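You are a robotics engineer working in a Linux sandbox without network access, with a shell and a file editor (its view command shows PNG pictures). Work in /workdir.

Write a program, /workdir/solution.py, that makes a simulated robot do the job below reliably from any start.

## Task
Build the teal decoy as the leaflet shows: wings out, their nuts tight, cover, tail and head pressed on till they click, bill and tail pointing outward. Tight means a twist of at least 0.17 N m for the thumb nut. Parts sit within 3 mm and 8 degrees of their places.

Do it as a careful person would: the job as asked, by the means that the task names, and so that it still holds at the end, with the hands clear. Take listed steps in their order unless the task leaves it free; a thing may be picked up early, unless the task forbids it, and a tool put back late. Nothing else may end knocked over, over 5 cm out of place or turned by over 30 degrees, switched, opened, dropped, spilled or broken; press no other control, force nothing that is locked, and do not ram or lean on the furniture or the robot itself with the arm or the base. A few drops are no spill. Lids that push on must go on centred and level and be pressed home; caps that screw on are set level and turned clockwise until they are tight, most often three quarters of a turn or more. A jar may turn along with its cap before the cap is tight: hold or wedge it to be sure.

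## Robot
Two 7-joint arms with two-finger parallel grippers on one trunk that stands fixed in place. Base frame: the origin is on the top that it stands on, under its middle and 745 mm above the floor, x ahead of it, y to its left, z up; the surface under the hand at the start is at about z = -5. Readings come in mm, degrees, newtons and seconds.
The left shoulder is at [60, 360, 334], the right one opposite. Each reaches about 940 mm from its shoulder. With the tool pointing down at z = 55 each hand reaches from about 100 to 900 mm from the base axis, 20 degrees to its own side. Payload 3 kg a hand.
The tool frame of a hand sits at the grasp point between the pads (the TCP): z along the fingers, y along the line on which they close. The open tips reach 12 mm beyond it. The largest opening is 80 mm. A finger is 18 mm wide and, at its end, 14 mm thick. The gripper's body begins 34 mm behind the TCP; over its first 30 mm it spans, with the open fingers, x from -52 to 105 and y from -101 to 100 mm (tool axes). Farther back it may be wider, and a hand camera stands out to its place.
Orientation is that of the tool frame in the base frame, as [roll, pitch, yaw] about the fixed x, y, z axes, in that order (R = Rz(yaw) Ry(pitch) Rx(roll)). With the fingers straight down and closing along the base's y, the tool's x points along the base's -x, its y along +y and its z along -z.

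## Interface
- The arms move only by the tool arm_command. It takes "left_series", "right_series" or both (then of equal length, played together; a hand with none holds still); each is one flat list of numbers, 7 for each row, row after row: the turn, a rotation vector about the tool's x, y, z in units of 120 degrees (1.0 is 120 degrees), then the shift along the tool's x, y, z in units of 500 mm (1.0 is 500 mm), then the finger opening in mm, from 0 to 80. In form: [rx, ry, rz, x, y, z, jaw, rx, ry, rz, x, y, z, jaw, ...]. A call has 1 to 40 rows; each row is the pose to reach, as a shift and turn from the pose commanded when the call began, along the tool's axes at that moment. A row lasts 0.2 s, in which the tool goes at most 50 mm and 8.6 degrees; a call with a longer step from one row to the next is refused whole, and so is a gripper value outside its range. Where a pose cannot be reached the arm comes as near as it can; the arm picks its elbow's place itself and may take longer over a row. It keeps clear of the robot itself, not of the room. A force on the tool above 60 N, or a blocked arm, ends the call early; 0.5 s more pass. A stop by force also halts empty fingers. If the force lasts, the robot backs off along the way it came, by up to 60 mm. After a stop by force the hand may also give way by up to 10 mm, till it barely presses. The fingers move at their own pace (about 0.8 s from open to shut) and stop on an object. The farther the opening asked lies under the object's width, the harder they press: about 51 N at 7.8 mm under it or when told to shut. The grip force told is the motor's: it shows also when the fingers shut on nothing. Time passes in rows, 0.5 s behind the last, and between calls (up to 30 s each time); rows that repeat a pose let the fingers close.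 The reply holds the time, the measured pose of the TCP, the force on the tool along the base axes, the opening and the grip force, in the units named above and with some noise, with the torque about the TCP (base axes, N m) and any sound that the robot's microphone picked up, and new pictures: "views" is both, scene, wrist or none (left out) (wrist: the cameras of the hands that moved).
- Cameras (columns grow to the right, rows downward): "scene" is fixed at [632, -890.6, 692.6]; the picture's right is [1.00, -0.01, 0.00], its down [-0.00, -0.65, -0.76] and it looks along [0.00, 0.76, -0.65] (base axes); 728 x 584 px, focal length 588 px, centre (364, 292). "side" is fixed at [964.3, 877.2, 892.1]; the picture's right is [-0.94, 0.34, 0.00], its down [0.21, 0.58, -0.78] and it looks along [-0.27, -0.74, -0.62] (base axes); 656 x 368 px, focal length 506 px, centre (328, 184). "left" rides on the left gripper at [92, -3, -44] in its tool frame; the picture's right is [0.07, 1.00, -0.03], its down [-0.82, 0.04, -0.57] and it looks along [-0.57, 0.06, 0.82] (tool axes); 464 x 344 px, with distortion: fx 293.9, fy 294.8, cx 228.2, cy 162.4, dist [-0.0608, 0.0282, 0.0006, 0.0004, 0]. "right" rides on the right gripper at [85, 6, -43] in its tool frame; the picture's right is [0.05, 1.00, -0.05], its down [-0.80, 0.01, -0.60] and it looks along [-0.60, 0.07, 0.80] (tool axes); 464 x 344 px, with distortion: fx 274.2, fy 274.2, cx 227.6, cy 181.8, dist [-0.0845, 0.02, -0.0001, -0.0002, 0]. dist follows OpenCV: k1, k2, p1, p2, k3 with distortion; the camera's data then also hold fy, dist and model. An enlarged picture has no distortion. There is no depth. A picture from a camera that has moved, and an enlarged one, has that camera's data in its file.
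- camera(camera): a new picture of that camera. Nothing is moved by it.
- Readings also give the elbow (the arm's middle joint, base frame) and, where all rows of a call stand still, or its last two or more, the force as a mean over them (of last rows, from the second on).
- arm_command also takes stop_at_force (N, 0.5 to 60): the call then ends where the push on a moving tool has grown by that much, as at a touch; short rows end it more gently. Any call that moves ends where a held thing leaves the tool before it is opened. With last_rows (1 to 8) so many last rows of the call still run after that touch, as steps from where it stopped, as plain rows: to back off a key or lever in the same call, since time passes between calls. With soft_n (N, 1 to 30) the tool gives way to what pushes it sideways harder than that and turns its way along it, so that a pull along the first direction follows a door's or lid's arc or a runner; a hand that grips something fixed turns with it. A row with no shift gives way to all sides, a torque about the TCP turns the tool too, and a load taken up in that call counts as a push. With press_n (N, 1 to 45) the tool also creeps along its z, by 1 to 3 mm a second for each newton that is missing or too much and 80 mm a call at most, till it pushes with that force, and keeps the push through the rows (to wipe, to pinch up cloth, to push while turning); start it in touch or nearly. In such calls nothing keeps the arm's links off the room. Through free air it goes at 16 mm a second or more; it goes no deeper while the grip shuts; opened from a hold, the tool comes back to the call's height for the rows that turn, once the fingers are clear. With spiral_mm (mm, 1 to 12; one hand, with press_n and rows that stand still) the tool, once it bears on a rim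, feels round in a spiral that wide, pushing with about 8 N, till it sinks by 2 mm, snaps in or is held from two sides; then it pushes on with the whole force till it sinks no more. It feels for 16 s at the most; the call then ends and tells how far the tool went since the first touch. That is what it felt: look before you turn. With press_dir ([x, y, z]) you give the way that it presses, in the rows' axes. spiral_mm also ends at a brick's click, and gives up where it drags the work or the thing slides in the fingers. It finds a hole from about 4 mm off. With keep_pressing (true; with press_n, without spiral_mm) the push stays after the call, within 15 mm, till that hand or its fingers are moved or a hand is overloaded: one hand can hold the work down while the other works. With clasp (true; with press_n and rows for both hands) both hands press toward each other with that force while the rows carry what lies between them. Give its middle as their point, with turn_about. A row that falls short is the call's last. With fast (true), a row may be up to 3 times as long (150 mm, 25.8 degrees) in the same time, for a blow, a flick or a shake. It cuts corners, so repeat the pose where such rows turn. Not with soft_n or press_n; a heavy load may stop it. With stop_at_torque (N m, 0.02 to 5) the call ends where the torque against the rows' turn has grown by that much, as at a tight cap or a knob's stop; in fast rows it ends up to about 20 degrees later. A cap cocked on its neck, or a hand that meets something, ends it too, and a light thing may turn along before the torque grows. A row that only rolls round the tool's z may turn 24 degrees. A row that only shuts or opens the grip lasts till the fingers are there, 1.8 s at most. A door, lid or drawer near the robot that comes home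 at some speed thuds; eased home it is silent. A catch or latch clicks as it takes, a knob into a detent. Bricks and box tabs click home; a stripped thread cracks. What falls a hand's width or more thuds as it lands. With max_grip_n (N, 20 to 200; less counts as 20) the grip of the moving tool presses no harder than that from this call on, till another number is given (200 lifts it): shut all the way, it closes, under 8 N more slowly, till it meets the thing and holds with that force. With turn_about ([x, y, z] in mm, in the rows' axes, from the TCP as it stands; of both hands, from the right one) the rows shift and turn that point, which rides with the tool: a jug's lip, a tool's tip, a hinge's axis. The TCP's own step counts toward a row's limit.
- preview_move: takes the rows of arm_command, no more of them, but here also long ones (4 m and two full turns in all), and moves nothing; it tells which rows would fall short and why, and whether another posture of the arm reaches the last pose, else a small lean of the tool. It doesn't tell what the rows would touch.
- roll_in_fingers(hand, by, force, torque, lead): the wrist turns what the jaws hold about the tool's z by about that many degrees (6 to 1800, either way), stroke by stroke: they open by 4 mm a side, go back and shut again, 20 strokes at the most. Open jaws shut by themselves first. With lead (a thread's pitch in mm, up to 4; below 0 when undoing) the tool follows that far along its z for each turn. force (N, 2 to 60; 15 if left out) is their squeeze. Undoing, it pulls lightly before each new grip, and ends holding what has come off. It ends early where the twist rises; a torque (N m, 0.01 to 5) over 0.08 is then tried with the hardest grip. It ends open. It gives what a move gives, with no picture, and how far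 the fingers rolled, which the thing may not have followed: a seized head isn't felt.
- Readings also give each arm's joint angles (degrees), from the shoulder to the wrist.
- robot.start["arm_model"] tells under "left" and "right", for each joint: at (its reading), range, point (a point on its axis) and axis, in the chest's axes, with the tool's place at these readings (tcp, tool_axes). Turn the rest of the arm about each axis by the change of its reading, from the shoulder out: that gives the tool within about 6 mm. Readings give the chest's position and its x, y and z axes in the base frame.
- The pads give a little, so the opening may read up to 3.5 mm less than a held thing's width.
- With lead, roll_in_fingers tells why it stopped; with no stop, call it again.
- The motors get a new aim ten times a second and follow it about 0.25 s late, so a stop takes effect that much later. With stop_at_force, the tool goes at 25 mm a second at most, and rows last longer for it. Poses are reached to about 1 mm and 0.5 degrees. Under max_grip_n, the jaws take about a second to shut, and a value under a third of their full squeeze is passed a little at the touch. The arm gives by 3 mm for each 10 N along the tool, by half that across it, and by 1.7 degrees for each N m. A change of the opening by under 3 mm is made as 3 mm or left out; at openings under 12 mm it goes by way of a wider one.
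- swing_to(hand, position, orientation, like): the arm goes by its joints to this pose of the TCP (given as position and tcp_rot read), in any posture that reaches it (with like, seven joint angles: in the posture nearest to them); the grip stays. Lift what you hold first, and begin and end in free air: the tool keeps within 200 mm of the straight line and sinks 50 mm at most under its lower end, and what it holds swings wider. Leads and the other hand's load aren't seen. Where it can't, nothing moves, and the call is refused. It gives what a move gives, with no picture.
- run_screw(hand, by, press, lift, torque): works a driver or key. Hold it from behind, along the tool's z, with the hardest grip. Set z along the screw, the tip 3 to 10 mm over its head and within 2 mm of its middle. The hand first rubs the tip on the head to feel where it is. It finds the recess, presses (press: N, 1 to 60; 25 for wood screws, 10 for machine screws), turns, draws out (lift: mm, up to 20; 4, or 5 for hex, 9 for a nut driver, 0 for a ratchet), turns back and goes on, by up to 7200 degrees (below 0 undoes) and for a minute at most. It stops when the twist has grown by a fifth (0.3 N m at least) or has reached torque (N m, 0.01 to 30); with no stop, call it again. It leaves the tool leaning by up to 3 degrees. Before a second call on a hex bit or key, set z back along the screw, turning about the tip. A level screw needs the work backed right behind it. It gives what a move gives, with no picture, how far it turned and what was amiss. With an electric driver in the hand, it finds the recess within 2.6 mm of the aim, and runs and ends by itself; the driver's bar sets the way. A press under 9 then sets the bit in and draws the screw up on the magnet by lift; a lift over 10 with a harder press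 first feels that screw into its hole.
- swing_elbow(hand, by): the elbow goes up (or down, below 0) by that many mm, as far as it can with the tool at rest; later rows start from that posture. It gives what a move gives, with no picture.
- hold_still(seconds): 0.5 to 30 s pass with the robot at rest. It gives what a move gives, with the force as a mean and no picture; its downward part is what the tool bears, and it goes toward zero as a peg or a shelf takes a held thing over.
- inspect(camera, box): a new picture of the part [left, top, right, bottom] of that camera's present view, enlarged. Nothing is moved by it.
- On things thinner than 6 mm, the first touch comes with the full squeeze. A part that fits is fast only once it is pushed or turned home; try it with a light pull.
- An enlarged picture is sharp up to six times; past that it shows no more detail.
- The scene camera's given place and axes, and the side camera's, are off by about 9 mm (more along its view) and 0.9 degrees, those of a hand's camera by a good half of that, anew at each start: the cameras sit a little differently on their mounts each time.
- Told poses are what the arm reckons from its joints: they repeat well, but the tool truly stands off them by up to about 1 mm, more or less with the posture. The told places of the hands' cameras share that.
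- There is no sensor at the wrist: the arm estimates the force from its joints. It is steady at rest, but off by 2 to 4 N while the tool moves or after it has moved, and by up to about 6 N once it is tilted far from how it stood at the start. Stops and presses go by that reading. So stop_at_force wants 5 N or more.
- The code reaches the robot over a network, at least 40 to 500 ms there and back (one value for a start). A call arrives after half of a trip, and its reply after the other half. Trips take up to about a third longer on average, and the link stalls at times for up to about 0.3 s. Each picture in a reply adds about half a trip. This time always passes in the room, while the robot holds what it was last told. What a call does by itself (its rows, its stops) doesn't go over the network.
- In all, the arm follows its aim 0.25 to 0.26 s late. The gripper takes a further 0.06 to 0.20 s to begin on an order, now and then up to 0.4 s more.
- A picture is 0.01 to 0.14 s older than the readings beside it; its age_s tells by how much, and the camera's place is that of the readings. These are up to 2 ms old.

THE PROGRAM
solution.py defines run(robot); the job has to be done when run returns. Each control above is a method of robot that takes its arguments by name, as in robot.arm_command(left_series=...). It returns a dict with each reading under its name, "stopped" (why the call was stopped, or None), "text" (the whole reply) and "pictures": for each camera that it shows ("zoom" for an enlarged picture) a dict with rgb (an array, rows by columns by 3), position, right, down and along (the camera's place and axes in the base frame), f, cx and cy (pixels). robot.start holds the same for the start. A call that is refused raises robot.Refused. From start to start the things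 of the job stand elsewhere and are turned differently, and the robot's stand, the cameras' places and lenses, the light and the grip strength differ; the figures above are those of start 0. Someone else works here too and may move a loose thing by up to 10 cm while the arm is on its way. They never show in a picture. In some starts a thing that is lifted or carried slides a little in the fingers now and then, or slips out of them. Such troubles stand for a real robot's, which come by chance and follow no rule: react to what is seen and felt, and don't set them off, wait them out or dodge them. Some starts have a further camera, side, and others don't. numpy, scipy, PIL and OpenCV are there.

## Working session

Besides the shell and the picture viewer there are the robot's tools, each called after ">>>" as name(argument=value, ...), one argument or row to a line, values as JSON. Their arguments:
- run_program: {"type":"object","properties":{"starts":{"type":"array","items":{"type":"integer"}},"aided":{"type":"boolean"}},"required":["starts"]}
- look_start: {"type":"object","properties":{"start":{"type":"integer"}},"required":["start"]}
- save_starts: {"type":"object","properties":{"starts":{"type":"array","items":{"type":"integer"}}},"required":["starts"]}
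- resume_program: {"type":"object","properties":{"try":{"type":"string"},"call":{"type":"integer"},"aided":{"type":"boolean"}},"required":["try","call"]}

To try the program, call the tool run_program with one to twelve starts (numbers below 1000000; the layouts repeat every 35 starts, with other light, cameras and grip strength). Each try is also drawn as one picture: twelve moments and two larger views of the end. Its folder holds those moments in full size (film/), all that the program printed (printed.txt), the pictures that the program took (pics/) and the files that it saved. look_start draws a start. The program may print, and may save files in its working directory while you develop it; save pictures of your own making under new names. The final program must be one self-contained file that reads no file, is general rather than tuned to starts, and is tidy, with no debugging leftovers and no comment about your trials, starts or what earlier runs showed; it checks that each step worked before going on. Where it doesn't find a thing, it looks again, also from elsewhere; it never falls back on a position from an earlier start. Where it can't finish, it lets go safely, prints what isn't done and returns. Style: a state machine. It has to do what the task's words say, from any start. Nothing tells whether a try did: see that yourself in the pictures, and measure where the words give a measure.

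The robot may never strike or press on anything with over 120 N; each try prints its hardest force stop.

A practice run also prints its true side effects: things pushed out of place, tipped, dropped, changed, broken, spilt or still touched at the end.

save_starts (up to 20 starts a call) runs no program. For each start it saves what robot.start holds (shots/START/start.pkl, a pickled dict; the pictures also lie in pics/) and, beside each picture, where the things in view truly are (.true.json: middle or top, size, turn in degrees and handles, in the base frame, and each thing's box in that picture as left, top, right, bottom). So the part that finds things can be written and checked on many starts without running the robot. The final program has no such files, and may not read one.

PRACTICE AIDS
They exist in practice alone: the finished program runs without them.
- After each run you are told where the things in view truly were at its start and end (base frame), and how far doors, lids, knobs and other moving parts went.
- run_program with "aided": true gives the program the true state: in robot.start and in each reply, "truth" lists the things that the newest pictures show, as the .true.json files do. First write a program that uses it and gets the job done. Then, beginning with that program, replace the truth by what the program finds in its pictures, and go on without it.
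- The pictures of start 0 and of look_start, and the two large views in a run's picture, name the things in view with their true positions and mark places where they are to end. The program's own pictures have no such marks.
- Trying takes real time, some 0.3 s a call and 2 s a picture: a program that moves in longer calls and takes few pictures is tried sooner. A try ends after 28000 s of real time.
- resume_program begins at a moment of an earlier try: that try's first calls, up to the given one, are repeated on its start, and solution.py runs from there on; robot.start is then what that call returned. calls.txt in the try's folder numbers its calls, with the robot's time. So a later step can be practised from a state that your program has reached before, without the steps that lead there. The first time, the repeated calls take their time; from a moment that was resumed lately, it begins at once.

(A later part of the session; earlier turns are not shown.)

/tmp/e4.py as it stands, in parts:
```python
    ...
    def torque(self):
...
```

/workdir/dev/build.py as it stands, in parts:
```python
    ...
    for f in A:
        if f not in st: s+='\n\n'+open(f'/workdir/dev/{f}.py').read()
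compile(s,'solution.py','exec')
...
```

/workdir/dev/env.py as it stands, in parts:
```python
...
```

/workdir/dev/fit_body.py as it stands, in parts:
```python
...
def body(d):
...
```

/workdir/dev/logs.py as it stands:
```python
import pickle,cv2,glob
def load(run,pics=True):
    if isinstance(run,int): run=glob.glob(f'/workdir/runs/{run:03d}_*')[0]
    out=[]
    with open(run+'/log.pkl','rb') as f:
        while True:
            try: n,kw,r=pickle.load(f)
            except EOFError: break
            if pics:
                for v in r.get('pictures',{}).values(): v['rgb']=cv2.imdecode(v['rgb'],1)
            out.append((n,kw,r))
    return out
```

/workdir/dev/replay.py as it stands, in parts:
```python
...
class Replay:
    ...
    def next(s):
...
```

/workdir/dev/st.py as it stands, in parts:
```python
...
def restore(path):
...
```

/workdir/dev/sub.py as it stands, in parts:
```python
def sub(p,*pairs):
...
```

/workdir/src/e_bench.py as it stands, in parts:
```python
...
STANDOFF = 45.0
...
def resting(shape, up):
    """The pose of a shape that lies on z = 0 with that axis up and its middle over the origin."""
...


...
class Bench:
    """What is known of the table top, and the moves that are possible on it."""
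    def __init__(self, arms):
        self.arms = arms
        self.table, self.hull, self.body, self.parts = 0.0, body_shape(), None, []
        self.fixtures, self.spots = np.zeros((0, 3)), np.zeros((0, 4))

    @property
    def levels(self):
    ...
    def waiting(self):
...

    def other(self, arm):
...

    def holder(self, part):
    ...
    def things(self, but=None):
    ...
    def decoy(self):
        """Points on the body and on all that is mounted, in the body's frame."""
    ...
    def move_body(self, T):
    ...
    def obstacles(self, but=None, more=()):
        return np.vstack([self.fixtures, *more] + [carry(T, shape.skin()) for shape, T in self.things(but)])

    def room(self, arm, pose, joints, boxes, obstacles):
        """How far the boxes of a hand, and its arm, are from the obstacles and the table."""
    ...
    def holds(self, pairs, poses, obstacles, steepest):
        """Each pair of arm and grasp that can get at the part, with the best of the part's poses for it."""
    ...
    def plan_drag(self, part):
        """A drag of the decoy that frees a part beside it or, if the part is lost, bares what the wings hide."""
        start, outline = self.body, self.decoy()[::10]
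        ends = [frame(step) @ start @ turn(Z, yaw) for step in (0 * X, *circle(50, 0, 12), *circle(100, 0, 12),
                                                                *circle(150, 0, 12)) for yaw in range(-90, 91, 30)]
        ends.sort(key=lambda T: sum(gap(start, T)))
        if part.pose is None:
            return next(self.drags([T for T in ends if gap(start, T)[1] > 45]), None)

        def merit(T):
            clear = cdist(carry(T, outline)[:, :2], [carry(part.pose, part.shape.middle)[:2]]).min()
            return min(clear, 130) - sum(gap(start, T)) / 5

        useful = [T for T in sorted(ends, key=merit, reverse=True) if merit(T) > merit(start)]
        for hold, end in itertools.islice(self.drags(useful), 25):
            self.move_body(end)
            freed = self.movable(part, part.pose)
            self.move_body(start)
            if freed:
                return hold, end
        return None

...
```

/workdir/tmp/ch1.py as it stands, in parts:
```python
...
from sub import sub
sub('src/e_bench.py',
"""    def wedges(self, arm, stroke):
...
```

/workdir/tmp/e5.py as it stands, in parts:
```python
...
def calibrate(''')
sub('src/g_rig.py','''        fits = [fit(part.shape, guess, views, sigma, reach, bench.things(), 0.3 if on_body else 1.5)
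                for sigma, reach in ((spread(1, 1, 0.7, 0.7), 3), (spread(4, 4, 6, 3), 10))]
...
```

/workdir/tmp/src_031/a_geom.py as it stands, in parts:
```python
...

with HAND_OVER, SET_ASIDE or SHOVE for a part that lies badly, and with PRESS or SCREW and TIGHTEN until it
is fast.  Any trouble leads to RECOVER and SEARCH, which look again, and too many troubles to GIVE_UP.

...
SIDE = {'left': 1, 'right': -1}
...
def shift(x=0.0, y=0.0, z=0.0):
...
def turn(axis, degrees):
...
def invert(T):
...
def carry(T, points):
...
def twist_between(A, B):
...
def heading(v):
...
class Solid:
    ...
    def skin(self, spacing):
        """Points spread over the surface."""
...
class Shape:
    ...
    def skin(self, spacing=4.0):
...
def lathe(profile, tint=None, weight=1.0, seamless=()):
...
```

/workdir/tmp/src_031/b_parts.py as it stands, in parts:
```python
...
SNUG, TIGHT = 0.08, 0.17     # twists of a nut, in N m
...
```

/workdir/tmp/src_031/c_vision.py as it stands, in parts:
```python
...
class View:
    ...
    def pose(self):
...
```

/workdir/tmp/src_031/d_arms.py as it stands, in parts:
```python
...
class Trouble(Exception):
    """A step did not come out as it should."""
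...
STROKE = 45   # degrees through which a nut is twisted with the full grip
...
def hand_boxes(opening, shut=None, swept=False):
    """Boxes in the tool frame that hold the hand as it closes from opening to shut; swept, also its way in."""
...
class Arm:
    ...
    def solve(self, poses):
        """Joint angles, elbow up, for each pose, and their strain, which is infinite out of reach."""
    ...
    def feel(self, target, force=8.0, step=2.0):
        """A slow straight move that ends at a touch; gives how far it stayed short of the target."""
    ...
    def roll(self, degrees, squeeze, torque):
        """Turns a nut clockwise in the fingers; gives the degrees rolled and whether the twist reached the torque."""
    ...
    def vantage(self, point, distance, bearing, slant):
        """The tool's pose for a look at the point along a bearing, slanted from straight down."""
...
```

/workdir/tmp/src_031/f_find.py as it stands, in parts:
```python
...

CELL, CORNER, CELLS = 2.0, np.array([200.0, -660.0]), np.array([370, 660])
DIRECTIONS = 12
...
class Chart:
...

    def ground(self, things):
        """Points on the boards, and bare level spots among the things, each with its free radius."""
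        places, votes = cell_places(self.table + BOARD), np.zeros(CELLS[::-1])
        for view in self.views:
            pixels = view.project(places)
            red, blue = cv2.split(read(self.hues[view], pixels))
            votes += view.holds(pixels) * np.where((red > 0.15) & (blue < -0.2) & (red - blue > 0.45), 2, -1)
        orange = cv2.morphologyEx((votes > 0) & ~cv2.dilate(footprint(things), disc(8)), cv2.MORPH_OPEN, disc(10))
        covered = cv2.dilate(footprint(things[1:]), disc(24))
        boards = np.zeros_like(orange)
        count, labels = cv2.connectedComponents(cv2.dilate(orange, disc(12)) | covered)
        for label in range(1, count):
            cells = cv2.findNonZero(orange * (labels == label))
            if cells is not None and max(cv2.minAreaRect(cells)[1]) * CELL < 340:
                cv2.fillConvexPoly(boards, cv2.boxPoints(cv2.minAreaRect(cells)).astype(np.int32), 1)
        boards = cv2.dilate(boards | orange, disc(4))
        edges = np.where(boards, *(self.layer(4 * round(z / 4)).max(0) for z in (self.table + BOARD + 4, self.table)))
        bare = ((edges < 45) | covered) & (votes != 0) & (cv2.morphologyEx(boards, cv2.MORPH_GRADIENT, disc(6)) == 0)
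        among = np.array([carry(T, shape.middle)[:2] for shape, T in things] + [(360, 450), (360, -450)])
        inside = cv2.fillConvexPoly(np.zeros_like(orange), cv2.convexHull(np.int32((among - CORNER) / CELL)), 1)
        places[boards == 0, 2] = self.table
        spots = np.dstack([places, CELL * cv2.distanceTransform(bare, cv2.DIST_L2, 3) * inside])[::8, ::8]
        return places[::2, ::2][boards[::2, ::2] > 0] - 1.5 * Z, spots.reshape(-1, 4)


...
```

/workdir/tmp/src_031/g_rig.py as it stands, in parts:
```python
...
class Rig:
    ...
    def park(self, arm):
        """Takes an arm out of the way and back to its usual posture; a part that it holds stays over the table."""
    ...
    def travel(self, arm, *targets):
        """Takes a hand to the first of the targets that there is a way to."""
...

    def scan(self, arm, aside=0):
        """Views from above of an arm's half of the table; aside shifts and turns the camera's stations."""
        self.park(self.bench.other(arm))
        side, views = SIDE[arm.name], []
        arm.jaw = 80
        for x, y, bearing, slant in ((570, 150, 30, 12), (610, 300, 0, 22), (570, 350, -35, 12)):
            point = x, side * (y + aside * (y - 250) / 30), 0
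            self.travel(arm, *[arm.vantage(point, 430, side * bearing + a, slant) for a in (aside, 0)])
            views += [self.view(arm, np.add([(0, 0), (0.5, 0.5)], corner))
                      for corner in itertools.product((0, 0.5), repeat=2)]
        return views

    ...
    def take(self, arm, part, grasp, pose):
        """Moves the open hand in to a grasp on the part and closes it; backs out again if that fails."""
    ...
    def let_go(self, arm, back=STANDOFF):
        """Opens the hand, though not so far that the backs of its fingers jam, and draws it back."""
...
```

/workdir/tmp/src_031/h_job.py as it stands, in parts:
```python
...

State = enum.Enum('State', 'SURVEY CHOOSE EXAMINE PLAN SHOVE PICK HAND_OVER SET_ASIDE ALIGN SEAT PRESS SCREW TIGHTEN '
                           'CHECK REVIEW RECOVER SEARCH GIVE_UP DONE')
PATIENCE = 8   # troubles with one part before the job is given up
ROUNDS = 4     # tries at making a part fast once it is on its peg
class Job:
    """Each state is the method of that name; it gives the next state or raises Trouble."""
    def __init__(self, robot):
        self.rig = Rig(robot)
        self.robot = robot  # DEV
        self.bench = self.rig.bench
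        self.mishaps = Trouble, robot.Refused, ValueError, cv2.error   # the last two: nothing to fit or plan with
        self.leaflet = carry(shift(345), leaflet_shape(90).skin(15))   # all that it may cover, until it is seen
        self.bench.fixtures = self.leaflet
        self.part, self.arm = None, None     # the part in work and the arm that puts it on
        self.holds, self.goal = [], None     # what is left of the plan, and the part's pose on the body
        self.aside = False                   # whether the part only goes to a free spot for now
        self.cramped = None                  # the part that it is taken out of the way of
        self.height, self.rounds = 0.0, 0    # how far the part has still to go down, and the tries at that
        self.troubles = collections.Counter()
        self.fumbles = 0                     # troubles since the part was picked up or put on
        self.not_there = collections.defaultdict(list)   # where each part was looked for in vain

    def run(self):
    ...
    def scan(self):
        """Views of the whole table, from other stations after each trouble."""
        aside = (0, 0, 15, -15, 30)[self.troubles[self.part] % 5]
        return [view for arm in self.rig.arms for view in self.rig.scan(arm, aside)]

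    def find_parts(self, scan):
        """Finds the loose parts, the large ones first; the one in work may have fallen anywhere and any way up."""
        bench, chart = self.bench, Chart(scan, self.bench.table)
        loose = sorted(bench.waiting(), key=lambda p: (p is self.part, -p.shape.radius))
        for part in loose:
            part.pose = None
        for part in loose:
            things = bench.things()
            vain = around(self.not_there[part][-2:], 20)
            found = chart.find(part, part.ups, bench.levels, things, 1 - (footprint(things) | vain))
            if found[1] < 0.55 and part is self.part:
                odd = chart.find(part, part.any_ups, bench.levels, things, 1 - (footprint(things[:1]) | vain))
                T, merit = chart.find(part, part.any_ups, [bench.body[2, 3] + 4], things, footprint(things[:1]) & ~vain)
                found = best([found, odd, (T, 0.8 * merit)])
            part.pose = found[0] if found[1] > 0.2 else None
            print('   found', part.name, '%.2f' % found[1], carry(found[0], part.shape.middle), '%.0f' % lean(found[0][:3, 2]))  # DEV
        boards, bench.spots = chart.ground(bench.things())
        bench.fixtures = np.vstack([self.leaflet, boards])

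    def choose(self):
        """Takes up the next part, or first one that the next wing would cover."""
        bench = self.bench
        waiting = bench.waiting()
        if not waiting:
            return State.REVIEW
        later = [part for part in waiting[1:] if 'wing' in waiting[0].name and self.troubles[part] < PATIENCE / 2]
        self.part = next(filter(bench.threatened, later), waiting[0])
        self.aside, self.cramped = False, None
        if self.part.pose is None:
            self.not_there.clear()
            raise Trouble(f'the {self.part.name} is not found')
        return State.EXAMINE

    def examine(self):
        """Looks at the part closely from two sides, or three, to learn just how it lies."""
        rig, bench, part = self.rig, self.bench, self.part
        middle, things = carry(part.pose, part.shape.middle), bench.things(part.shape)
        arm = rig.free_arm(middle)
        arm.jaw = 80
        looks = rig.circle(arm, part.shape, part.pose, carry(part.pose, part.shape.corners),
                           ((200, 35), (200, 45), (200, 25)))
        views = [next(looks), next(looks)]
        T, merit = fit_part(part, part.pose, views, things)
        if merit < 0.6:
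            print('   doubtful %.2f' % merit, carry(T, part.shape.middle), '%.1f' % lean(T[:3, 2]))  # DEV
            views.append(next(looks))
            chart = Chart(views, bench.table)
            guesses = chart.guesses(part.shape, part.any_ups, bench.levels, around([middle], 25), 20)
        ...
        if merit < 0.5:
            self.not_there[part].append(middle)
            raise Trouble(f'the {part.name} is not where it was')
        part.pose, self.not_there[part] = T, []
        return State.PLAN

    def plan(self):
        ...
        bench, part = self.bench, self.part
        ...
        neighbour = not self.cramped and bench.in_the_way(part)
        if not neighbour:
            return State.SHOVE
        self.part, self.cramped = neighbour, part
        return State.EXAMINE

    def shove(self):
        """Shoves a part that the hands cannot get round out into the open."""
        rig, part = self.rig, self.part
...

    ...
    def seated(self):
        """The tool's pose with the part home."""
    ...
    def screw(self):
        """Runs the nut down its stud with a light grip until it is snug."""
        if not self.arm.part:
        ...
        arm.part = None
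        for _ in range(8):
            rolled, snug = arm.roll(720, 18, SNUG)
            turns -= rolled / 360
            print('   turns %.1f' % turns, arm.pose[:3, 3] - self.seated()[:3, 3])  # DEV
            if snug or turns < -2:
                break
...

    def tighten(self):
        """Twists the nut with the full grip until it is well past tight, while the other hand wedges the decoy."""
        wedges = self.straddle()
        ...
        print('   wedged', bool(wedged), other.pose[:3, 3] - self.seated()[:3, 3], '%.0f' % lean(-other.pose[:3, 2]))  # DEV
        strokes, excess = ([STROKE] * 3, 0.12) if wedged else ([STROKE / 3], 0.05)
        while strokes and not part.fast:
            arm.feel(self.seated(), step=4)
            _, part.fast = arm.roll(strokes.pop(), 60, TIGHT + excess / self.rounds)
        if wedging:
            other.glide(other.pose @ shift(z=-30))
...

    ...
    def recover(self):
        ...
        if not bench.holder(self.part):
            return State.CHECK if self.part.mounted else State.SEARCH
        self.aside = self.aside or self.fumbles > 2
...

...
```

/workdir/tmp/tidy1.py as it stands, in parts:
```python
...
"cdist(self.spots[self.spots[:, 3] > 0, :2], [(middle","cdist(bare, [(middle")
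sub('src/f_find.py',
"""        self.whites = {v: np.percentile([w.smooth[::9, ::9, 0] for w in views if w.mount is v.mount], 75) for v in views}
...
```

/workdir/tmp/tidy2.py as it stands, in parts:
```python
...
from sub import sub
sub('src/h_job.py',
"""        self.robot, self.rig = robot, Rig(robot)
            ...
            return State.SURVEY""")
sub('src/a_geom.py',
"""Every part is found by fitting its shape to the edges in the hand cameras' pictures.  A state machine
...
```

```bash
cd /workdir && cat > dev/t50.py <<'E'
from st import *
job,b,L=restore('runs/031_start219/state_520.pkl')
ob=b.obstacles()
for x,y in ((290,330),(290,480)):
  for arm in b.arms:
    s=SIDE[arm.name]; print(x,y,arm.name,arm.points[0])
    for slant in (-20,-10,0,10,20,30):
        P=[arm.vantage((x,s*y,0),430,s*be,slant) for be in range(-180,180,30)]
        J,S=arm.solve(P)
        print('%4d'%slant,' '.join('%5.1f/%2.0f'%(st,b.room(arm,T,q,hand_boxes(80),ob)) for T,q,st in zip(P,J,S)))
E
python3 dev/t50.py
```

```text
290 330 left [ 60.06 360.11 333.8 ]
 -20   inf/40   inf/17   0.8/40   0.4/40   0.3/40   0.3/40   0.2/40   0.3/40   0.3/40   0.5/40   inf/40   inf/12
 -10   inf/40   inf/40   1.6/40   0.4/40   0.3/40   0.2/40   0.2/40   0.3/40   0.4/40   0.7/40   inf/40   inf/40
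   0   inf/40   inf/40   inf/40   0.7/40   0.4/40   0.3/40   0.3/40   0.4/40   0.5/40   1.3/40   inf/40   inf/40
  10   inf/40   inf/40   inf/40   1.2/40   0.7/40   0.5/40   0.5/40   0.6/40   1.0/40   2.7/40   inf/40   inf/40
  20   inf/40   inf/40   inf/40   2.3/40   2.1/40   2.0/40   2.0/40   2.2/40   2.7/40   inf/40   inf/40   inf/40
  30   0.8/40   0.7/40   0.9/40   inf/40   inf/40   inf/40   inf/40   inf/40   inf/40   inf/40   inf/40   inf/40
290 330 right [  60.14 -359.89  333.8 ]
 -20   inf/40   inf/25   0.7/32   0.4/40   0.3/40   0.3/40   0.3/40   0.3/40   0.3/40   0.5/40   inf/40   inf/ 9
 -10   inf/40   inf/40   1.5/40   0.4/40   0.3/40   0.3/40   0.3/40   0.3/40   0.4/40   0.8/40   inf/40   inf/40
   0   inf/40   inf/40   inf/40   0.7/40   0.4/40   0.3/40   0.3/40   0.4/40   0.5/40   1.6/40   inf/40   inf/40
  10   inf/40   inf/40   inf/40   1.2/40   0.7/40   0.5/40   0.5/40   0.6/40   1.1/40   inf/40   inf/40   inf/40
  20   inf/40   inf/40   inf/40   2.4/40   2.0/40   1.8/40   1.9/40   2.4/40   inf/40   inf/40   inf/40   inf/40
  30   0.8/40   0.7/40   1.1/40   inf/40   inf/40   inf/40   inf/40   inf/40   inf/40   inf/40   inf/40   inf/40
290 480 left [ 60.06 360.11 333.8 ]
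 -20   inf/-1   inf/40   inf/40   0.9/40   0.3/40   0.3/40   0.3/40   0.3/40   0.3/40   0.3/40   0.5/40   1.9/40
 -10   inf/26   inf/40   inf/40   1.9/40   0.4/40   0.3/40   0.2/40   0.2/40   0.3/40   0.4/40   0.6/40   inf/40
   0   inf/40   inf/40   inf/40   inf/40   0.6/40   0.4/40   0.3/40   0.3/40   0.3/40   0.4/40   0.9/40   inf/40
  10   inf/40   inf/40   inf/40   inf/40   0.9/40   0.6/40   0.4/40   0.4/40   0.5/40   0.7/40   1.5/40   inf/40
  20   inf/40   1.6/40   1.3/40   1.3/40   1.3/40   1.2/40   1.2/40   1.3/40   1.4/40   1.6/40   2.4/40   inf/40
  30   inf/40   0.7/40   0.6/40   0.6/40   1.2/40   inf/40   inf/40   inf/40   inf/40   inf/40   inf/40   inf/40
290 480 right [  60.14 -359.89  333.8 ]
 -20   inf/-17   inf/40   inf/40   0.9/40   0.3/40   0.3/40   0.3/40   0.3/40   0.3/40   0.3/40   0.5/40   2.1/40
 -10   inf/40   inf/40   inf/40   1.8/40   0.4/40   0.3/40   0.2/40   0.2/40   0.3/40   0.4/40   0.6/40   inf/40
   0   inf/40   inf/40   inf/40   inf/40   0.6/40   0.4/40   0.3/40   0.3/40   0.3/40   0.5/40   1.0/40   inf/40
  10   inf/40   inf/40   inf/40   inf/40   0.9/40   0.5/40   0.4/40   0.4/40   0.5/40   0.7/40   1.7/40   inf/40
  20   inf/40   2.0/40   1.6/40   1.4/40   1.3/40   1.2/40   1.1/40   1.2/40   1.4/40   1.9/40   2.9/40   inf/40
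  30   inf/40   0.7/40   0.6/40   0.7/40   1.2/40   inf/40   inf/40   inf/40   inf/40   inf/40   inf/40   inf/40
```

```bash
cd /workdir && cat > tmp/ch2.py <<'E'
import sys; sys.path.insert(0,'dev')
from sub import sub
sub('src/f_find.py',
"np.array([200.0, -660.0]), np.array([370, 660])","np.array([100.0, -660.0]), np.array([420, 660])",
'''    def ground(self, things):
        """Points on the boards, and bare level spots among the things, each with its free radius."""''',
'''    def ground(self, things, sites):
        """Points on the boards, and spots among the things and sites, each with the radius that is bare and level."""''',
"""        among = np.array([carry(T, shape.middle)[:2] for shape, T in things] + [(360, 450), (360, -450)])
""","""        among = np.array([carry(T, shape.middle)[:2] for shape, T in things] + sites)
""",
"""        spots = np.dstack([places, CELL * cv2.distanceTransform(bare, cv2.DIST_L2, 3) * inside])[::8, ::8]
        return places[::2, ::2][boards[::2, ::2] > 0] - 1.5 * Z, spots.reshape(-1, 4)
""",
"""        spots = np.dstack([places, CELL * cv2.distanceTransform(bare, cv2.DIST_L2, 3)])
        return places[::2, ::2][boards[::2, ::2] > 0] - 1.5 * Z, spots[::8, ::8][inside[::8, ::8] > 0]
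""")
sub('src/g_rig.py',
'''    def scan(self, arm, aside=0):
        """Views from above of an arm's half of the table; aside shifts and turns the camera's stations."""''',
'''    def scan(self, arm, aside, wide):
        """Views from above of an arm's half of the table, if wide up to its foot; aside shifts the stations."""''',
"""        arm.jaw = 80
        for x, y, bearing, slant in ((570, 150, 30, 12), (610, 300, 0, 22), (570, 350, -35, 12)):
""",
"""        arm.jaw = 80
        stations = (570, 150, 30, 12), (610, 300, 0, 22), (570, 350, -35, 12), (300, 300, 0, -15), (300, 430, 0, 0)
        for x, y, bearing, slant in stations if wide else stations[:3]:
""")
sub('src/h_job.py',
"""'SURVEY CHOOSE EXAMINE PLAN SHOVE PICK HAND_OVER SET_ASIDE ALIGN SEAT PRESS SCREW TIGHTEN '
                           'CHECK""",
"""'SURVEY CHOOSE EXAMINE PLAN DRAG SHOVE PICK HAND_OVER SET_ASIDE ALIGN SEAT PRESS SCREW '
                           'TIGHTEN CHECK""",
"PATIENCE = 8   #","PATIENCE = 10  #",
"""        self.not_there = collections.defaultdict(list)   # where each part was looked for in vain
""",
"""        self.misses = 0                      # searches for it that have failed in a row
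        self.not_there = collections.defaultdict(list)   # where each part was looked for in vain
        self.sites = [(360, 450), (360, -450)]           # points known to be on the table
""",
"self.rig.scan(arm, aside)]","self.rig.scan(arm, aside, self.misses > 1)]",
"chart.ground(bench.things())","chart.ground(bench.things(), self.sites)",
"""            self.not_there.clear()
""","""            self.not_there.clear()
            self.misses += 1
""",
"""            self.not_there[part].append(middle)
""","""            self.not_there[part].append(middle)
            self.misses += 1
""",
"""        part.pose, self.not_there[part] = T, []
""","""        part.pose, self.not_there[part], self.misses = T, [], 0
        self.sites.append(middle[:2])
""",
"""        if not neighbour:
            return State.SHOVE
""","""        if not neighbour:
            return State.DRAG
""",
'''    def shove(self):
''',
'''    def drag(self):
        """Drags the decoy by its cover off a part that lies close to it, or that its wings may hide."""
        rig, bench, lost = self.rig, self.bench, self.misses > 0
        self.misses += lost
        drag = self.troubles[self.part] < PATIENCE and bench.plan_drag(None if lost else self.part)
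        if not drag:
            return State.SEARCH if lost else State.SHOVE
        self.troubles[self.part] += 1
        (_, arm, grasp, pose, room), end = drag
        print('   drag', arm.name, twist_between(bench.body, end) * [1, 1, 1, 57, 57, 57], room)  # DEV
        rig.park(bench.other(arm))
        arm.jaw = grasp.width + 6 + min(room, 10)
        rig.travel(arm, pose @ grasp.pose @ shift(z=-STANDOFF))
        rig.take(arm, bench.cover, grasp, pose)
        arm.part, in_hand = None, invert(arm.pose) @ bench.body
        arm.feel(shift(z=-0.5) @ end @ invert(in_hand), 12, step=5)
        T = arm.pose @ in_hand
        bench.move_body(shift(*T[:2, 3], end[2, 3]) @ turn(Z, heading(T[:, 0])))
        rig.let_go(arm)
        return State.RECOVER

    def shove(self):
''',
'''        """Runs the nut down its stud with a light grip until it is snug."""''',
'''        """Runs the nut down its stud with a light grip, to just short of where it could take the body along."""''',
"""        for _ in range(8):
            rolled, snug = arm.roll(720, 18, SNUG)
""",
"""        for _ in range(8):
            rolled, snug = arm.roll(min(360 * (turns - 0.3), 720), 18, SNUG)
""",
"if snug or turns < -2:","if snug or turns < 0.5:",
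"""        strokes, excess = ([STROKE] * 3, 0.12) if wedged else ([STROKE / 3], 0.05)
        while strokes and not part.fast:
            arm.feel(self.seated(), step=4)
            _, part.fast = arm.roll(strokes.pop(), 60, TIGHT + excess / self.rounds)
""",
"""        strokes, excess = ([STROKE] * 3, 0.12) if wedged else ([STROKE / 3], 0.05)
        self.twist([STROKE] * (16 // self.rounds), 18, SNUG)
        part.fast = self.twist(strokes, 60, TIGHT + excess / self.rounds)
""",
'''    def tighten(self):
        """Twists the nut with the full grip until it is well past tight, while the other hand wedges the decoy."""''',
'''    def twist(self, strokes, squeeze, torque):
        """Turns the nut by short strokes from one start; tells whether the twist has reached the torque."""
        for stroke in strokes:
            self.arm.feel(self.seated(), step=4)
            if self.arm.roll(stroke, squeeze, torque)[1]:
                return True
        return False

    def tighten(self):
        """Turns the nut snug and then, with the full grip, well past tight, while the other hand wedges the decoy."""''',
"return State.CHECK if self.part.mounted else State.SEARCH","return State.CHECK if self.part.mounted else State.DRAG if self.misses == 3 else State.SEARCH")
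sub('src/e_bench.py',
'''        """A drag of the decoy that frees a part beside it or, if the part is lost, bares what the wings hide."""''',
'''        """A drag of the decoy that frees a part beside it or, with no part given, bares what the wings hide."""''',
"""        if part.pose is None:
            return next(self.drags""","""        if not part:
            return next(self.drags""")
sub('src/a_geom.py',"with HAND_OVER, SET_ASIDE or SHOVE for a part that lies badly, and with PRESS or SCREW and TIGHTEN until it\nis fast.","with HAND_OVER, SET_ASIDE, DRAG or SHOVE for a part that lies badly, and with PRESS or SCREW and TIGHTEN until\nit is fast.")
E
python3 tmp/ch2.py; cat dev/exp_cock.py
```

```text
_lower, _once = Rig.lower, []
def _lower2(self, arm, target, enough):
    short = _lower(self, arm, target, enough)
    if arm.part.name == 'right wing' and not _once:
        _once.append(1); print('   TEST: released high'); arm.glide(shift(z=9) @ arm.pose)
        W = arm.pose @ invert(arm.grasp.pose)
        arm.feel(W @ shift(z=1) @ turn(X, -12) @ turn(Y, 8) @ shift(z=-1.5) @ arm.grasp.pose, 10)
    return short
Rig.lower = _lower2
```

```bash
cd /workdir && python3 - <<'E'
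import sys; sys.path.insert(0,'/workdir/dev')
from sub import sub
sub('src/h_job.py',"arm.roll(min(360 * (turns - 0.3), 720), 18, SNUG)","arm.roll(360 * float(np.clip(turns - 0.3, 0.1, 2)), 18, SNUG)")
sub('src/e_bench.py',"""        self.fixtures, self.spots = np.zeros((0, 3)), np.zeros((0, 4))
""","""        self.fixtures, self.spots = np.zeros((0, 3)), np.zeros((0, 4))
        self.feet = [carry(shift(*arm.points[0, :2]), lathe([(90, 0), (90, 200)]).skin(15)) for arm in arms]
""",
"""        return np.vstack([self.fixtures, *more] + [carry(T, shape.skin()) for shape, T in self.things(but)])""",
"""        return np.vstack([self.fixtures, *self.feet, *more] + [carry(T, shape.skin()) for shape, T in self.things(but)])""")
E
cat > dev/exp_hide.py <<'E'
_T = dict(todo=None, lost=set(), now=None)
_choose0, _plan0, _aside0 = Job.choose, Job.plan, Job.set_aside
def _choose1(self):
    b = self.bench; w = b.waiting()
    if w and w[0].name == 'right wing':
        if _T['todo'] is None:
            rng = _T['rng'] = np.random.default_rng(int(abs(b.body[0, 3]) * 100))
            _T['todo'] = [(b.parts[k], m) for k, m in zip(rng.permutation([7, 8, 9]), (1, -1, 0))]
            _T['todo'] = [(p, m) for p, m in _T['todo'] if m or 'nut' not in p.name]
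        if _T['todo']:
            self.part = _T['now'] = _T['todo'][0][0]; self.aside, self.cramped = False, None
            return State.EXAMINE
    _T['now'] = None
    if w and w[0] in _T['lost']:
        _T['lost'].discard(w[0]); self.part = w[0]; w[0].pose = None; self.troubles[w[0]] = 0
        raise Trouble('TEST lost')
    return _choose0(self)
def _plan1(self):
    b, part = self.bench, self.part
    if part is not _T['now'] or b.holder(part): return _plan0(self)
    m, rng = _T['todo'].pop(0)[1], _T['rng']; _T['now'] = None
    picks = {(h.arm, h.grasp): h for h in b.picks(part, part.pose)[:24]}
    up = max((T[:3, :3] @ up for T in part.twins for up in part.any_ups), key=lambda up: up @ part.pose[2, :3])
    for _ in range(12):
        xy = carry(b.body, [rng.uniform(-30, 30), m * rng.uniform(100, 150), 0])[:2] if m else [rng.uniform(200, 260), rng.uniform(330, 450)]
        rests = [shift(*xy, b.table) @ turn(Z, yaw) @ resting(part.shape, up) for yaw in range(0, 360, 45)]
        tree = cKDTree(b.obstacles(part.shape))
        rests = [T for T in rests if tree.query(carry(T, part.shape.skin()))[0].min() > 8]
        for hold in b.holds(picks, rests, b.obstacles(part.shape), 58)[:1]:
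            self.holds, self.aside = [picks[hold.arm, hold.grasp], hold], True
            _T['lost'].add(part); print('   TEST: puts', part.name, 'at', xy, m)
            return State.PICK
    return State.CHOOSE
Job.choose, Job.plan = _choose1, _plan1
Bench.threatened = lambda s, p: False
E
python3 dev/build.py exp_hide logwrap
```

```text
2226 lines
```

>>> run_program(
  starts=[224,225,226,227,228,229],
)

```text
start 224: the program ran to its end; ended at 2805 s after 1043 calls; force stops 0; side effects: none; picture: runs/032_start224/film.png
truly, at the start (base frame, mm): teal decoy body middle [493.0, 81.0, 41.0], turned -106.0 degrees; decoy battery pack middle [625.0, 495.0, 33.0], turned -122.0 degrees; wing motor middle [670.0, 287.0, 15.0], turned -27.0 degrees; remote receiver middle [706.0, 466.0, -1.0], turned 91.0 degrees; decoy wing middle [508.0, -136.0, 13.0], turned -88.0 degrees; decoy wing middle [711.0, -62.0, -3.0], turned -178.0 degrees; back cover middle [555.0, 392.0, 17.0], turned -74.0 degrees; thumb nut middle [702.0, -279.0, 0.0], turned -35.0 degrees; thumb nut middle [662.0, -161.0, 13.0], turned 162.0 degrees; decoy tail middle [427.0, 443.0, 20.0], turned 159.0 degrees; decoy head middle [484.0, 331.0, 24.0], turned 86.0 degrees; wing board middle [569.0, -173.0, 2.0], turned 107.0 degrees; orange parts board middle [545.0, 403.0, -1.0], turned 100.0 degrees; decoy leaflet middle [198.0, 51.0, 125.0], turned 87.0 degrees
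truly, at the end (base frame, mm): teal decoy body middle [582.0, 32.0, 41.0], turned -169.0 degrees; decoy battery pack middle [608.0, 37.0, 45.0], turned 11.0 degrees; wing motor middle [573.0, 30.0, 51.0], turned -169.0 degrees; remote receiver middle [545.0, 25.0, 56.0], turned -169.0 degrees; decoy wing middle [604.0, -81.0, 70.0], turned -169.0 degrees; decoy wing middle [560.0, 144.0, 70.0], turned -169.0 degrees; back cover middle [581.0, 32.0, 68.0], turned 11.0 degrees; thumb nut middle [581.0, 76.0, 84.0], turned -30.0 degrees; thumb nut middle [597.0, -9.0, 84.0], turned 141.0 degrees; decoy tail middle [473.0, 10.0, 71.0], turned -169.0 degrees; decoy head middle [683.0, 52.0, 88.0], turned -169.0 degrees; orange parts board middle [545.0, 403.0, -1.0], turned 100.0 degrees; orange t-shirt middle [476.0, 764.0, 20.0], its own corners (two of the hem, then the upper outer ends) [[532.0, 641.0, -6.0], [484.0, 864.0, -6.0], [384.0, 751.0, -4.0], [439.0, 684.0, -6.0]], the middle of its top edge [396.0, 782.0, 5.0], 18% lying open
troubles 9 | The decoy is built. | real 2292 cpu 356 MB 455

start 225: the program ran to its end; ended at 2700 s after 1010 calls; force stops 0; side effects: none; picture: runs/032_start225/film.png
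truly, at the start (base frame, mm): teal decoy body middle [574.0, 41.0, 44.0], turned 159.0 degrees; decoy battery pack middle [673.0, 290.0, 37.0], turned -23.0 degrees; wing motor middle [726.0, 370.0, 19.0], turned -22.0 degrees; remote receiver middle [733.0, 439.0, 15.0], turned -23.0 degrees; decoy wing middle [496.0, -220.0, 18.0], turned 73.0 degrees; decoy wing middle [562.0, -126.0, 18.0], turned -106.0 degrees; back cover middle [582.0, 346.0, 22.0], turned 114.0 degrees; thumb nut middle [680.0, -190.0, 18.0], turned 87.0 degrees; thumb nut middle [647.0, -297.0, 18.0], turned -4.0 degrees; decoy tail middle [453.0, 355.0, 25.0], turned 68.0 degrees; decoy head middle [477.0, 263.0, 28.0], turned -19.0 degrees; wing board middle [566.0, -195.0, 8.0], turned 60.0 degrees; orange parts board middle [558.0, 343.0, 4.0], turned 107.0 degrees
truly, at the end (base frame, mm): teal decoy body middle [581.0, -10.0, 44.0], turned 145.0 degrees; decoy battery pack middle [602.0, -24.0, 49.0], turned -35.0 degrees; wing motor middle [574.0, -4.0, 54.0], turned -35.0 degrees; remote receiver middle [551.0, 11.0, 59.0], turned -35.0 degrees; decoy wing middle [517.0, -99.0, 73.0], turned 144.0 degrees; decoy wing middle [644.0, 81.0, 73.0], turned 146.0 degrees; back cover middle [580.0, -9.0, 70.0], turned 145.0 degrees; thumb nut middle [611.0, 20.0, 86.0], turned 16.0 degrees; thumb nut middle [563.0, -48.0, 86.0], turned 140.0 degrees; decoy tail middle [494.0, 51.0, 74.0], turned 145.0 degrees; decoy head middle [662.0, -66.0, 89.0], turned 145.0 degrees; orange t-shirt middle [541.0, 733.0, 25.0], its own corners (two of the hem, then the upper outer ends) [[586.0, 605.0, 0.0], [558.0, 831.0, -1.0], [448.0, 727.0, 2.0], [498.0, 656.0, -1.0]], the middle of its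 top edge [463.0, 758.0, 11.0], 18% lying open; orange parts board middle [558.0, 343.0, 4.0], turned 107.0 degrees
troubles 8 | In place, but not found to be fast: head | real 2299 cpu 267 MB 453

start 226: the program ran to its end; ended at 2525 s after 888 calls; force stops 0; side effects: none; picture: runs/032_start226/film.png
truly, at the start (base frame, mm): teal decoy body middle [556.0, 59.0, 40.0], turned 8.0 degrees; decoy battery pack middle [662.0, 472.0, 32.0], turned -117.0 degrees; wing motor middle [662.0, 364.0, 26.0], turned 34.0 degrees; remote receiver middle [585.0, 415.0, 21.0], turned 53.0 degrees; decoy wing middle [528.0, -314.0, 6.0], turned 124.0 degrees; decoy wing middle [497.0, -162.0, 11.0], turned 97.0 degrees; back cover middle [499.0, 226.0, 3.0], turned -163.0 degrees; thumb nut middle [684.0, -140.0, -2.0], turned -142.0 degrees; thumb nut middle [647.0, -299.0, 11.0], turned -171.0 degrees; decoy tail middle [488.0, 438.0, 19.0], turned -38.0 degrees; decoy head middle [462.0, 349.0, 21.0], turned 98.0 degrees; wing board middle [542.0, -212.0, 0.0], turned 94.0 degrees; orange parts board middle [568.0, 387.0, -3.0], turned 85.0 degrees
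truly, at the end (base frame, mm): teal decoy body middle [556.0, 59.0, 40.0], turned -54.0 degrees; decoy battery pack middle [540.0, 82.0, 45.0], turned -54.0 degrees; wing motor middle [562.0, 52.0, 51.0], turned -54.0 degrees; remote receiver middle [579.0, 28.0, 56.0], turned -54.0 degrees; decoy wing middle [652.0, 128.0, 71.0], turned -55.0 degrees; decoy wing middle [461.0, -9.0, 71.0], turned -55.0 degrees; back cover middle [557.0, 59.0, 68.0], turned 126.0 degrees; thumb nut middle [516.0, 40.0, 85.0], turned 90.0 degrees; thumb nut middle [588.0, 92.0, 85.0], turned 179.0 degrees; decoy tail middle [623.0, -32.0, 71.0], turned -55.0 degrees; decoy head middle [494.0, 145.0, 88.0], turned -54.0 degrees; orange parts board middle [568.0, 387.0, -3.0], turned 85.0 degrees; orange t-shirt middle [493.0, 754.0, 18.0], its own corners (two of the hem, then the upper outer ends) [[548.0, 630.0, -8.0], [503.0, 853.0, -8.0], [401.0, 742.0, -6.0], [456.0, 674.0, -8.0]], the middle of its top edge [414.0, 773.0, 4.0], 18% lying open
truly, parts that move: brown card box left front ear turns from 90 (shut) to 0 (open) degrees: -0 at the start, -0 to -0 on the way, -0 at the end
troubles 7 | The decoy is built. | real 2058 cpu 197 MB 480

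start 227: the program ran to its end; ended at 2167 s after 828 calls; force stops 0; side effects: none; picture: runs/032_start227/film.png
truly, at the start (base frame, mm): teal decoy body middle [603.0, 7.0, 48.0], turned -1.0 degrees; decoy battery pack middle [634.0, 290.0, 38.0], turned -53.0 degrees; wing motor middle [647.0, 433.0, 32.0], turned -97.0 degrees; remote receiver middle [649.0, 357.0, 27.0], turned -100.0 degrees; decoy wing middle [537.0, -314.0, 17.0], turned -107.0 degrees; decoy wing middle [580.0, -210.0, 16.0], turned 93.0 degrees; back cover middle [563.0, 359.0, 21.0], turned -174.0 degrees; thumb nut middle [661.0, -260.0, 18.0], turned -100.0 degrees; thumb nut middle [675.0, -328.0, 18.0], turned 175.0 degrees; decoy tail middle [449.0, 363.0, 25.0], turned 124.0 degrees; decoy head middle [466.0, 264.0, 27.0], turned 175.0 degrees; wing board middle [584.0, -252.0, 7.0], turned 78.0 degrees; orange parts board middle [546.0, 336.0, 4.0], turned 91.0 degrees
truly, at the end (base frame, mm): teal decoy body middle [601.0, 107.0, 48.0], turned 27.0 degrees; decoy battery pack middle [576.0, 93.0, 53.0], turned 27.0 degrees; wing motor middle [609.0, 111.0, 59.0], turned 27.0 degrees; remote receiver middle [635.0, 125.0, 64.0], turned 27.0 degrees; decoy wing middle [547.0, 212.0, 78.0], turned 27.0 degrees; decoy wing middle [655.0, 1.0, 78.0], turned 27.0 degrees; back cover middle [602.0, 107.0, 76.0], turned -153.0 degrees; thumb nut middle [573.0, 143.0, 93.0], turned 24.0 degrees; thumb nut middle [614.0, 64.0, 93.0], turned 147.0 degrees; decoy tail middle [702.0, 159.0, 79.0], turned 27.0 degrees; decoy head middle [506.0, 58.0, 96.0], turned 27.0 degrees; orange t-shirt middle [492.0, 707.0, 25.0], its own corners (two of the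 hem, then the upper outer ends) [[548.0, 583.0, 0.0], [502.0, 807.0, -1.0], [401.0, 695.0, 2.0], [455.0, 627.0, -1.0]], the middle of its top edge [413.0, 726.0, 11.0], 18% lying open; orange parts board middle [546.0, 336.0, 4.0], turned 91.0 degrees; wing board middle [580.0, -282.0, 7.0], turned 85.0 degrees
troubles 5 | The decoy is built. | real 1815 cpu 199 MB 509

start 228: the program ran to its end; ended at 1849 s after 619 calls; force stops 0; side effects: none; picture: runs/032_start228/film.png
truly, at the start (base frame, mm): teal decoy body middle [476.0, 86.0, 39.0], turned 92.0 degrees; decoy battery pack middle [653.0, 225.0, 32.0], turned 167.0 degrees; wing motor middle [682.0, 472.0, 14.0], turned 98.0 degrees; remote receiver middle [644.0, 268.0, 22.0], turned -123.0 degrees; decoy wing middle [576.0, -267.0, 9.0], turned -84.0 degrees; decoy wing middle [548.0, -139.0, 9.0], turned 85.0 degrees; back cover middle [577.0, 362.0, 16.0], turned 15.0 degrees; thumb nut middle [720.0, -159.0, 4.0], turned -73.0 degrees; thumb nut middle [720.0, -286.0, -1.0], turned -38.0 degrees; decoy tail middle [470.0, 402.0, 19.0], turned 71.0 degrees; decoy head middle [488.0, 272.0, 22.0], turned -14.0 degrees; wing board middle [582.0, -187.0, 1.0], turned 103.0 degrees; orange parts board middle [559.0, 338.0, -2.0], turned 79.0 degrees
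truly, at the end (base frame, mm): teal decoy body middle [575.0, 90.0, 39.0], turned 145.0 degrees; decoy battery pack middle [597.0, 75.0, 44.0], turned 145.0 degrees; wing motor middle [568.0, 95.0, 49.0], turned 145.0 degrees; remote receiver middle [545.0, 111.0, 54.0], turned -35.0 degrees; decoy wing middle [511.0, -1.0, 68.0], turned 145.0 degrees; decoy wing middle [640.0, 181.0, 68.0], turned 144.0 degrees; back cover middle [574.0, 91.0, 65.0], turned -35.0 degrees; thumb nut middle [605.0, 121.0, 82.0], turned -22.0 degrees; thumb nut middle [557.0, 51.0, 82.0], turned 96.0 degrees; decoy tail middle [486.0, 151.0, 69.0], turned 146.0 degrees; decoy head middle [657.0, 33.0, 85.0], turned 145.0 degrees; orange t-shirt middle [493.0, 749.0, 20.0], its own corners (two of the hem, then the upper outer ends) [[548.0, 625.0, -6.0], [502.0, 848.0, -6.0], [401.0, 736.0, -4.0], [456.0, 668.0, -7.0]], the middle of its top edge [414.0, 768.0, 5.0], 18% lying open; orange parts board middle [559.0, 338.0, -2.0], turned 79.0 degrees
troubles 3 | The decoy is built. | real 1646 cpu 179 MB 421

start 229: the program ran to its end; ended at 2247 s after 776 calls; force stops 0; side effects: none; picture: runs/032_start229/film.png
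truly, at the start (base frame, mm): teal decoy body middle [653.0, 22.0, 44.0], turned -155.0 degrees; decoy battery pack middle [691.0, 245.0, 35.0], turned 84.0 degrees; wing motor middle [594.0, 418.0, 18.0], turned -135.0 degrees; remote receiver middle [642.0, 233.0, 24.0], turned 137.0 degrees; decoy wing middle [586.0, -343.0, 13.0], turned 8.0 degrees; decoy wing middle [562.0, -215.0, 15.0], turned -83.0 degrees; back cover middle [571.0, 278.0, 18.0], turned -132.0 degrees; thumb nut middle [687.0, -351.0, 2.0], turned 22.0 degrees; thumb nut middle [687.0, -267.0, 15.0], turned -107.0 degrees; decoy tail middle [459.0, 282.0, 22.0], turned -161.0 degrees; decoy head middle [460.0, 182.0, 24.0], turned 105.0 degrees; wing board middle [599.0, -250.0, 5.0], turned 103.0 degrees; orange parts board middle [552.0, 287.0, 1.0], turned 105.0 degrees; decoy leaflet middle [194.0, -38.0, 127.0], turned 88.0 degrees
truly, at the end (base frame, mm): teal decoy body middle [523.0, -49.0, 44.0], turned -156.0 degrees; decoy battery pack middle [548.0, -38.0, 49.0], turned 24.0 degrees; wing motor middle [515.0, -53.0, 55.0], turned 25.0 degrees; remote receiver middle [488.0, -66.0, 60.0], turned 24.0 degrees; decoy wing middle [572.0, -156.0, 75.0], turned -156.0 degrees; decoy wing middle [475.0, 58.0, 75.0], turned -156.0 degrees; back cover middle [522.0, -50.0, 73.0], turned -155.0 degrees; thumb nut middle [549.0, -86.0, 89.0], turned 16.0 degrees; thumb nut middle [512.0, -6.0, 89.0], turned -134.0 degrees; decoy tail middle [420.0, -96.0, 75.0], turned -156.0 degrees; decoy head middle [619.0, -5.0, 92.0], turned -156.0 degrees; orange t-shirt middle [458.0, 677.0, 22.0], its own corners (two of the hem, then the upper outer ends) [[519.0, 556.0, -4.0], [463.0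, 777.0, -4.0], [367.0, 661.0, -1.0], [425.0, 596.0, -4.0]], the middle of its top edge [378.0, 692.0, 8.0], 18% lying open; orange parts board middle [552.0, 287.0, 1.0], turned 105.0 degrees; wing board middle [599.0, -250.0, 5.0], turned 103.0 degrees
troubles 5 | The decoy is built. | real 2025 cpu 274 MB 449
```

```bash
cd /workdir && python3 dev/sum.py 032 2>&1 | cut -c1-220; grep -h "TEST: puts\|   drag" runs/032*/out.txt
```

```text
== 032_start224
  cal 0.67 found 0.00 exam 0.29 last 0.60 body 0.45 held 0.56 check 0.60 | handovers 2 asides 5 shoves 0 doubtful 4 presses 0 screws 2
   CHOOSE right nut  #358 t=1142 -> TEST lost
   EXAMINE left nut  #397 t=1198 -> the left nut is not where it was
   EXAMINE left nut  #443 t=1312 -> the left nut is not where it was
   EXAMINE left nut  #510 t=1443 -> the left nut is not where it was
   EXAMINE left nut  #593 t=1628 -> the left nut is not where it was
   CHOOSE left nut  #735 t=2155 -> TEST lost
   CHOOSE tail  #856 t=2417 -> TEST lost
   CHOOSE head  #898 t=2489 -> the head is not found
   CHOOSE head  #938 t=2575 -> the head is not found
   tighten  right nut  #327 t=991 wedged True rose ['45.0', '45.0', '45.0', '45.0', '45.0', '45.0', '45.0', '20.0', '10.0'] body turned -0.7
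   tighten  left nut  #704 t=2022 wedged True rose ['45.0', '45.0', '45.0', '45.0', '45.0', '45.0', '45.0', '10.0', '16.0'] body turned 1.5
== 032_start225
  cal 0.68 found 0.26 exam 0.27 last 0.02 body 0.19 held 0.61 check 0.63 | handovers 1 asides 3 shoves 0 doubtful 3 presses 4 screws 2
   SET_ASIDE head  #202 t=526 -> the left arm finds no way
   ALIGN left wing  #252 t=668 -> the right arm finds no way out
   PICK right nut  #285 t=758 -> the right nut is not where it was
   EXAMINE right nut  #328 t=825 -> the right nut is not where it was
   EXAMINE right nut  #378 t=955 -> the right nut is not where it was
   EXAMINE right nut  #446 t=1085 -> the right nut is not where it was
   CHOOSE right nut  #651 t=1772 -> TEST lost
   CHOOSE tail  #773 t=2235 -> TEST lost
   tighten  right nut  #614 t=1609 wedged True rose ['45.0', '45.0', '45.0', '45.0', '45.0', '45.0', '45.0', '45.0', '45.0', '45.0', '10.0', '37.0'] body turned -2.5
   tighten  left nut  #718 t=2032 wedged True rose ['45.0', '45.0', '45.0', '45.0', '45.0', '45.0', '45.0', '45.0', '11.0', '24.0'] body turned -1.2
== 032_start226
  cal 0.69 found 0.00 exam 0.22 last 0.59 body 0.48 held 0.62 check 0.60 | handovers 3 asides 3 shoves 0 doubtful 3 presses 1 screws 2
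   ALIGN receiver  #127 t=338 -> the receiver slipped out of the left hand
   CHOOSE left nut  #454 t=1603 -> TEST lost
   EXAMINE tail  #498 t=1682 -> the tail is not where it was
   EXAMINE tail  #545 t=1782 -> the tail is not where it was
   EXAMINE tail  #612 t=1893 -> the tail is not where it was
   CHOOSE tail  #744 t=2198 -> TEST lost
   HAND_OVER head  #797 t=2312 -> the head slipped out of the right hand
   tighten  right nut  #369 t=1130 wedged True rose ['45.0', '45.0', '45.0', '45.0', '45.0', '45.0', '45.0', '10.0', '1.0'] body turned -0.8
   tighten  left nut  #431 t=1507 wedged True rose ['45.0', '45.0', '45.0', '45.0', '29.0', '1.0'] body turned -0.9
== 032_start227
  cal 0.66 found 0.00 exam 0.63 last 0.65 body 0.49 held 0.55 check 0.59 | handovers 1 asides 2 shoves 0 doubtful 1 presses 1 screws 2
   CHOOSE left nut  #367 t=1265 -> TEST lost
   CHOOSE tail  #499 t=1521 -> TEST lost
   CHOOSE head  #542 t=1589 -> the head is not found
   CHOOSE head  #584 t=1666 -> the head is not found
   CHOOSE head  #646 t=1756 -> the head is not found
   tighten  right nut  #293 t=897 wedged True rose ['0.0', '10.0'] body turned 0.2
   tighten  left nut  #340 t=1154 wedged True rose ['45.0', '45.0', '45.0', '45.0', '45.0', '45.0', '2.0', '10.0'] body turned -0.4
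== 032_start228
  cal 0.67 found 0.13 exam 0.66 last 0.64 body 0.12 held 0.61 check 0.53 | handovers 1 asides 3 shoves 0 doubtful 0 presses 0 screws 2
   CHECK left nut  #375 t=1315 -> the body is not where it was
   CHOOSE tail  #421 t=1422 -> TEST lost
   CHOOSE head  #461 t=1480 -> the head is not found
   tighten  right nut  #270 t=768 wedged True rose ['45.0', '45.0', '45.0', '45.0', '45.0', '45.0', '45.0', '29.0', '16.0'] body turned 0.2
   tighten  left nut  #345 t=1145 wedged True rose ['45.0', '45.0', '45.0', '45.0', '45.0', '45.0', '45.0', '11.0', '45.0', '45.0', '33.0'] body turned -1.2
== 032_start229
  cal 0.68 found 0.12 exam 0.26 last 0.70 body 0.41 held 0.61 check 0.55 | handovers 1 asides 2 shoves 0 doubtful 3 presses 0 screws 2
   CHOOSE right nut  #308 t=992 -> TEST lost
   EXAMINE left nut  #347 t=1046 -> the left nut is not where it was
   EXAMINE left nut  #394 t=1160 -> the left nut is not where it was
   EXAMINE left nut  #461 t=1290 -> the left nut is not where it was
   CHOOSE tail  #696 t=2053 -> TEST lost
   tighten  right nut  #277 t=867 wedged True rose ['45.0', '45.0', '45.0', '45.0', '45.0', '45.0', '45.0', '45.0', '10.0', '10.0'] body turned -0.4
   tighten  left nut  #627 t=1849 wedged True rose ['45.0', '45.0', '45.0', '45.0', '45.0', '45.0', '45.0', '45.0', '45.0', '19.0', '1.0'] body turned -0.1
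   TEST: puts left nut at [618.56  44.44] 1
   TEST: puts tail at [384.84 138.66] -1
   TEST: puts head at [255.5716139048875, 398.44190995077577] 0
   drag right [  0.     0.     0.     0.     0.   -59.69] 3.542376903821674
   drag right [ 86.6 -50.    0.    0.    0.    0. ] 3.7938343532832466
   TEST: puts left nut at [620.31 148.39] -1
   TEST: puts head at [215.16189313073133, 397.214290668192] 0
   drag right [ 43.3   25.     0.     0.01  -0.   -59.69] 2.4426422553506617
   drag right [-150.      0.      0.      0.      0.     59.69] 2.442642255350731
   drag right [129.9 -75.    0.    0.    0.    0. ] 2.9466214844833782
   TEST: puts tail at [531.99 185.12] 1
   TEST: puts head at [563.06 -52.45] -1
   drag right [  0.     0.     0.     0.01  -0.   -59.69] 3.133223365313618
   TEST: puts tail at [580.04 135.6 ] 1
   TEST: puts head at [ 589.09 -102.87] -1
   drag right [  0.   -50.     0.     0.    -0.   -29.85] 3.6413406977435256
   drag right [ 0.    0.    0.   -0.    0.   59.69] 3.6413406977434413
   drag left [  0. 150.   0.   0.   0.   0.] 3.641340697743433
   TEST: puts head at [348.45  58.81] 1
   drag right [100.     0.     0.    -0.    -0.    59.69] 3.7275199767837037
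   TEST: puts head at [737.02 -89.87] 1
   TEST: puts left nut at [624.4  150.92] -1
   drag right [  0.     0.     0.     0.    -0.01 -59.69] 3.330800237498146
   drag left [-129.9   -75.      0.      0.     -0.     59.69] 3.3308002374978116
```

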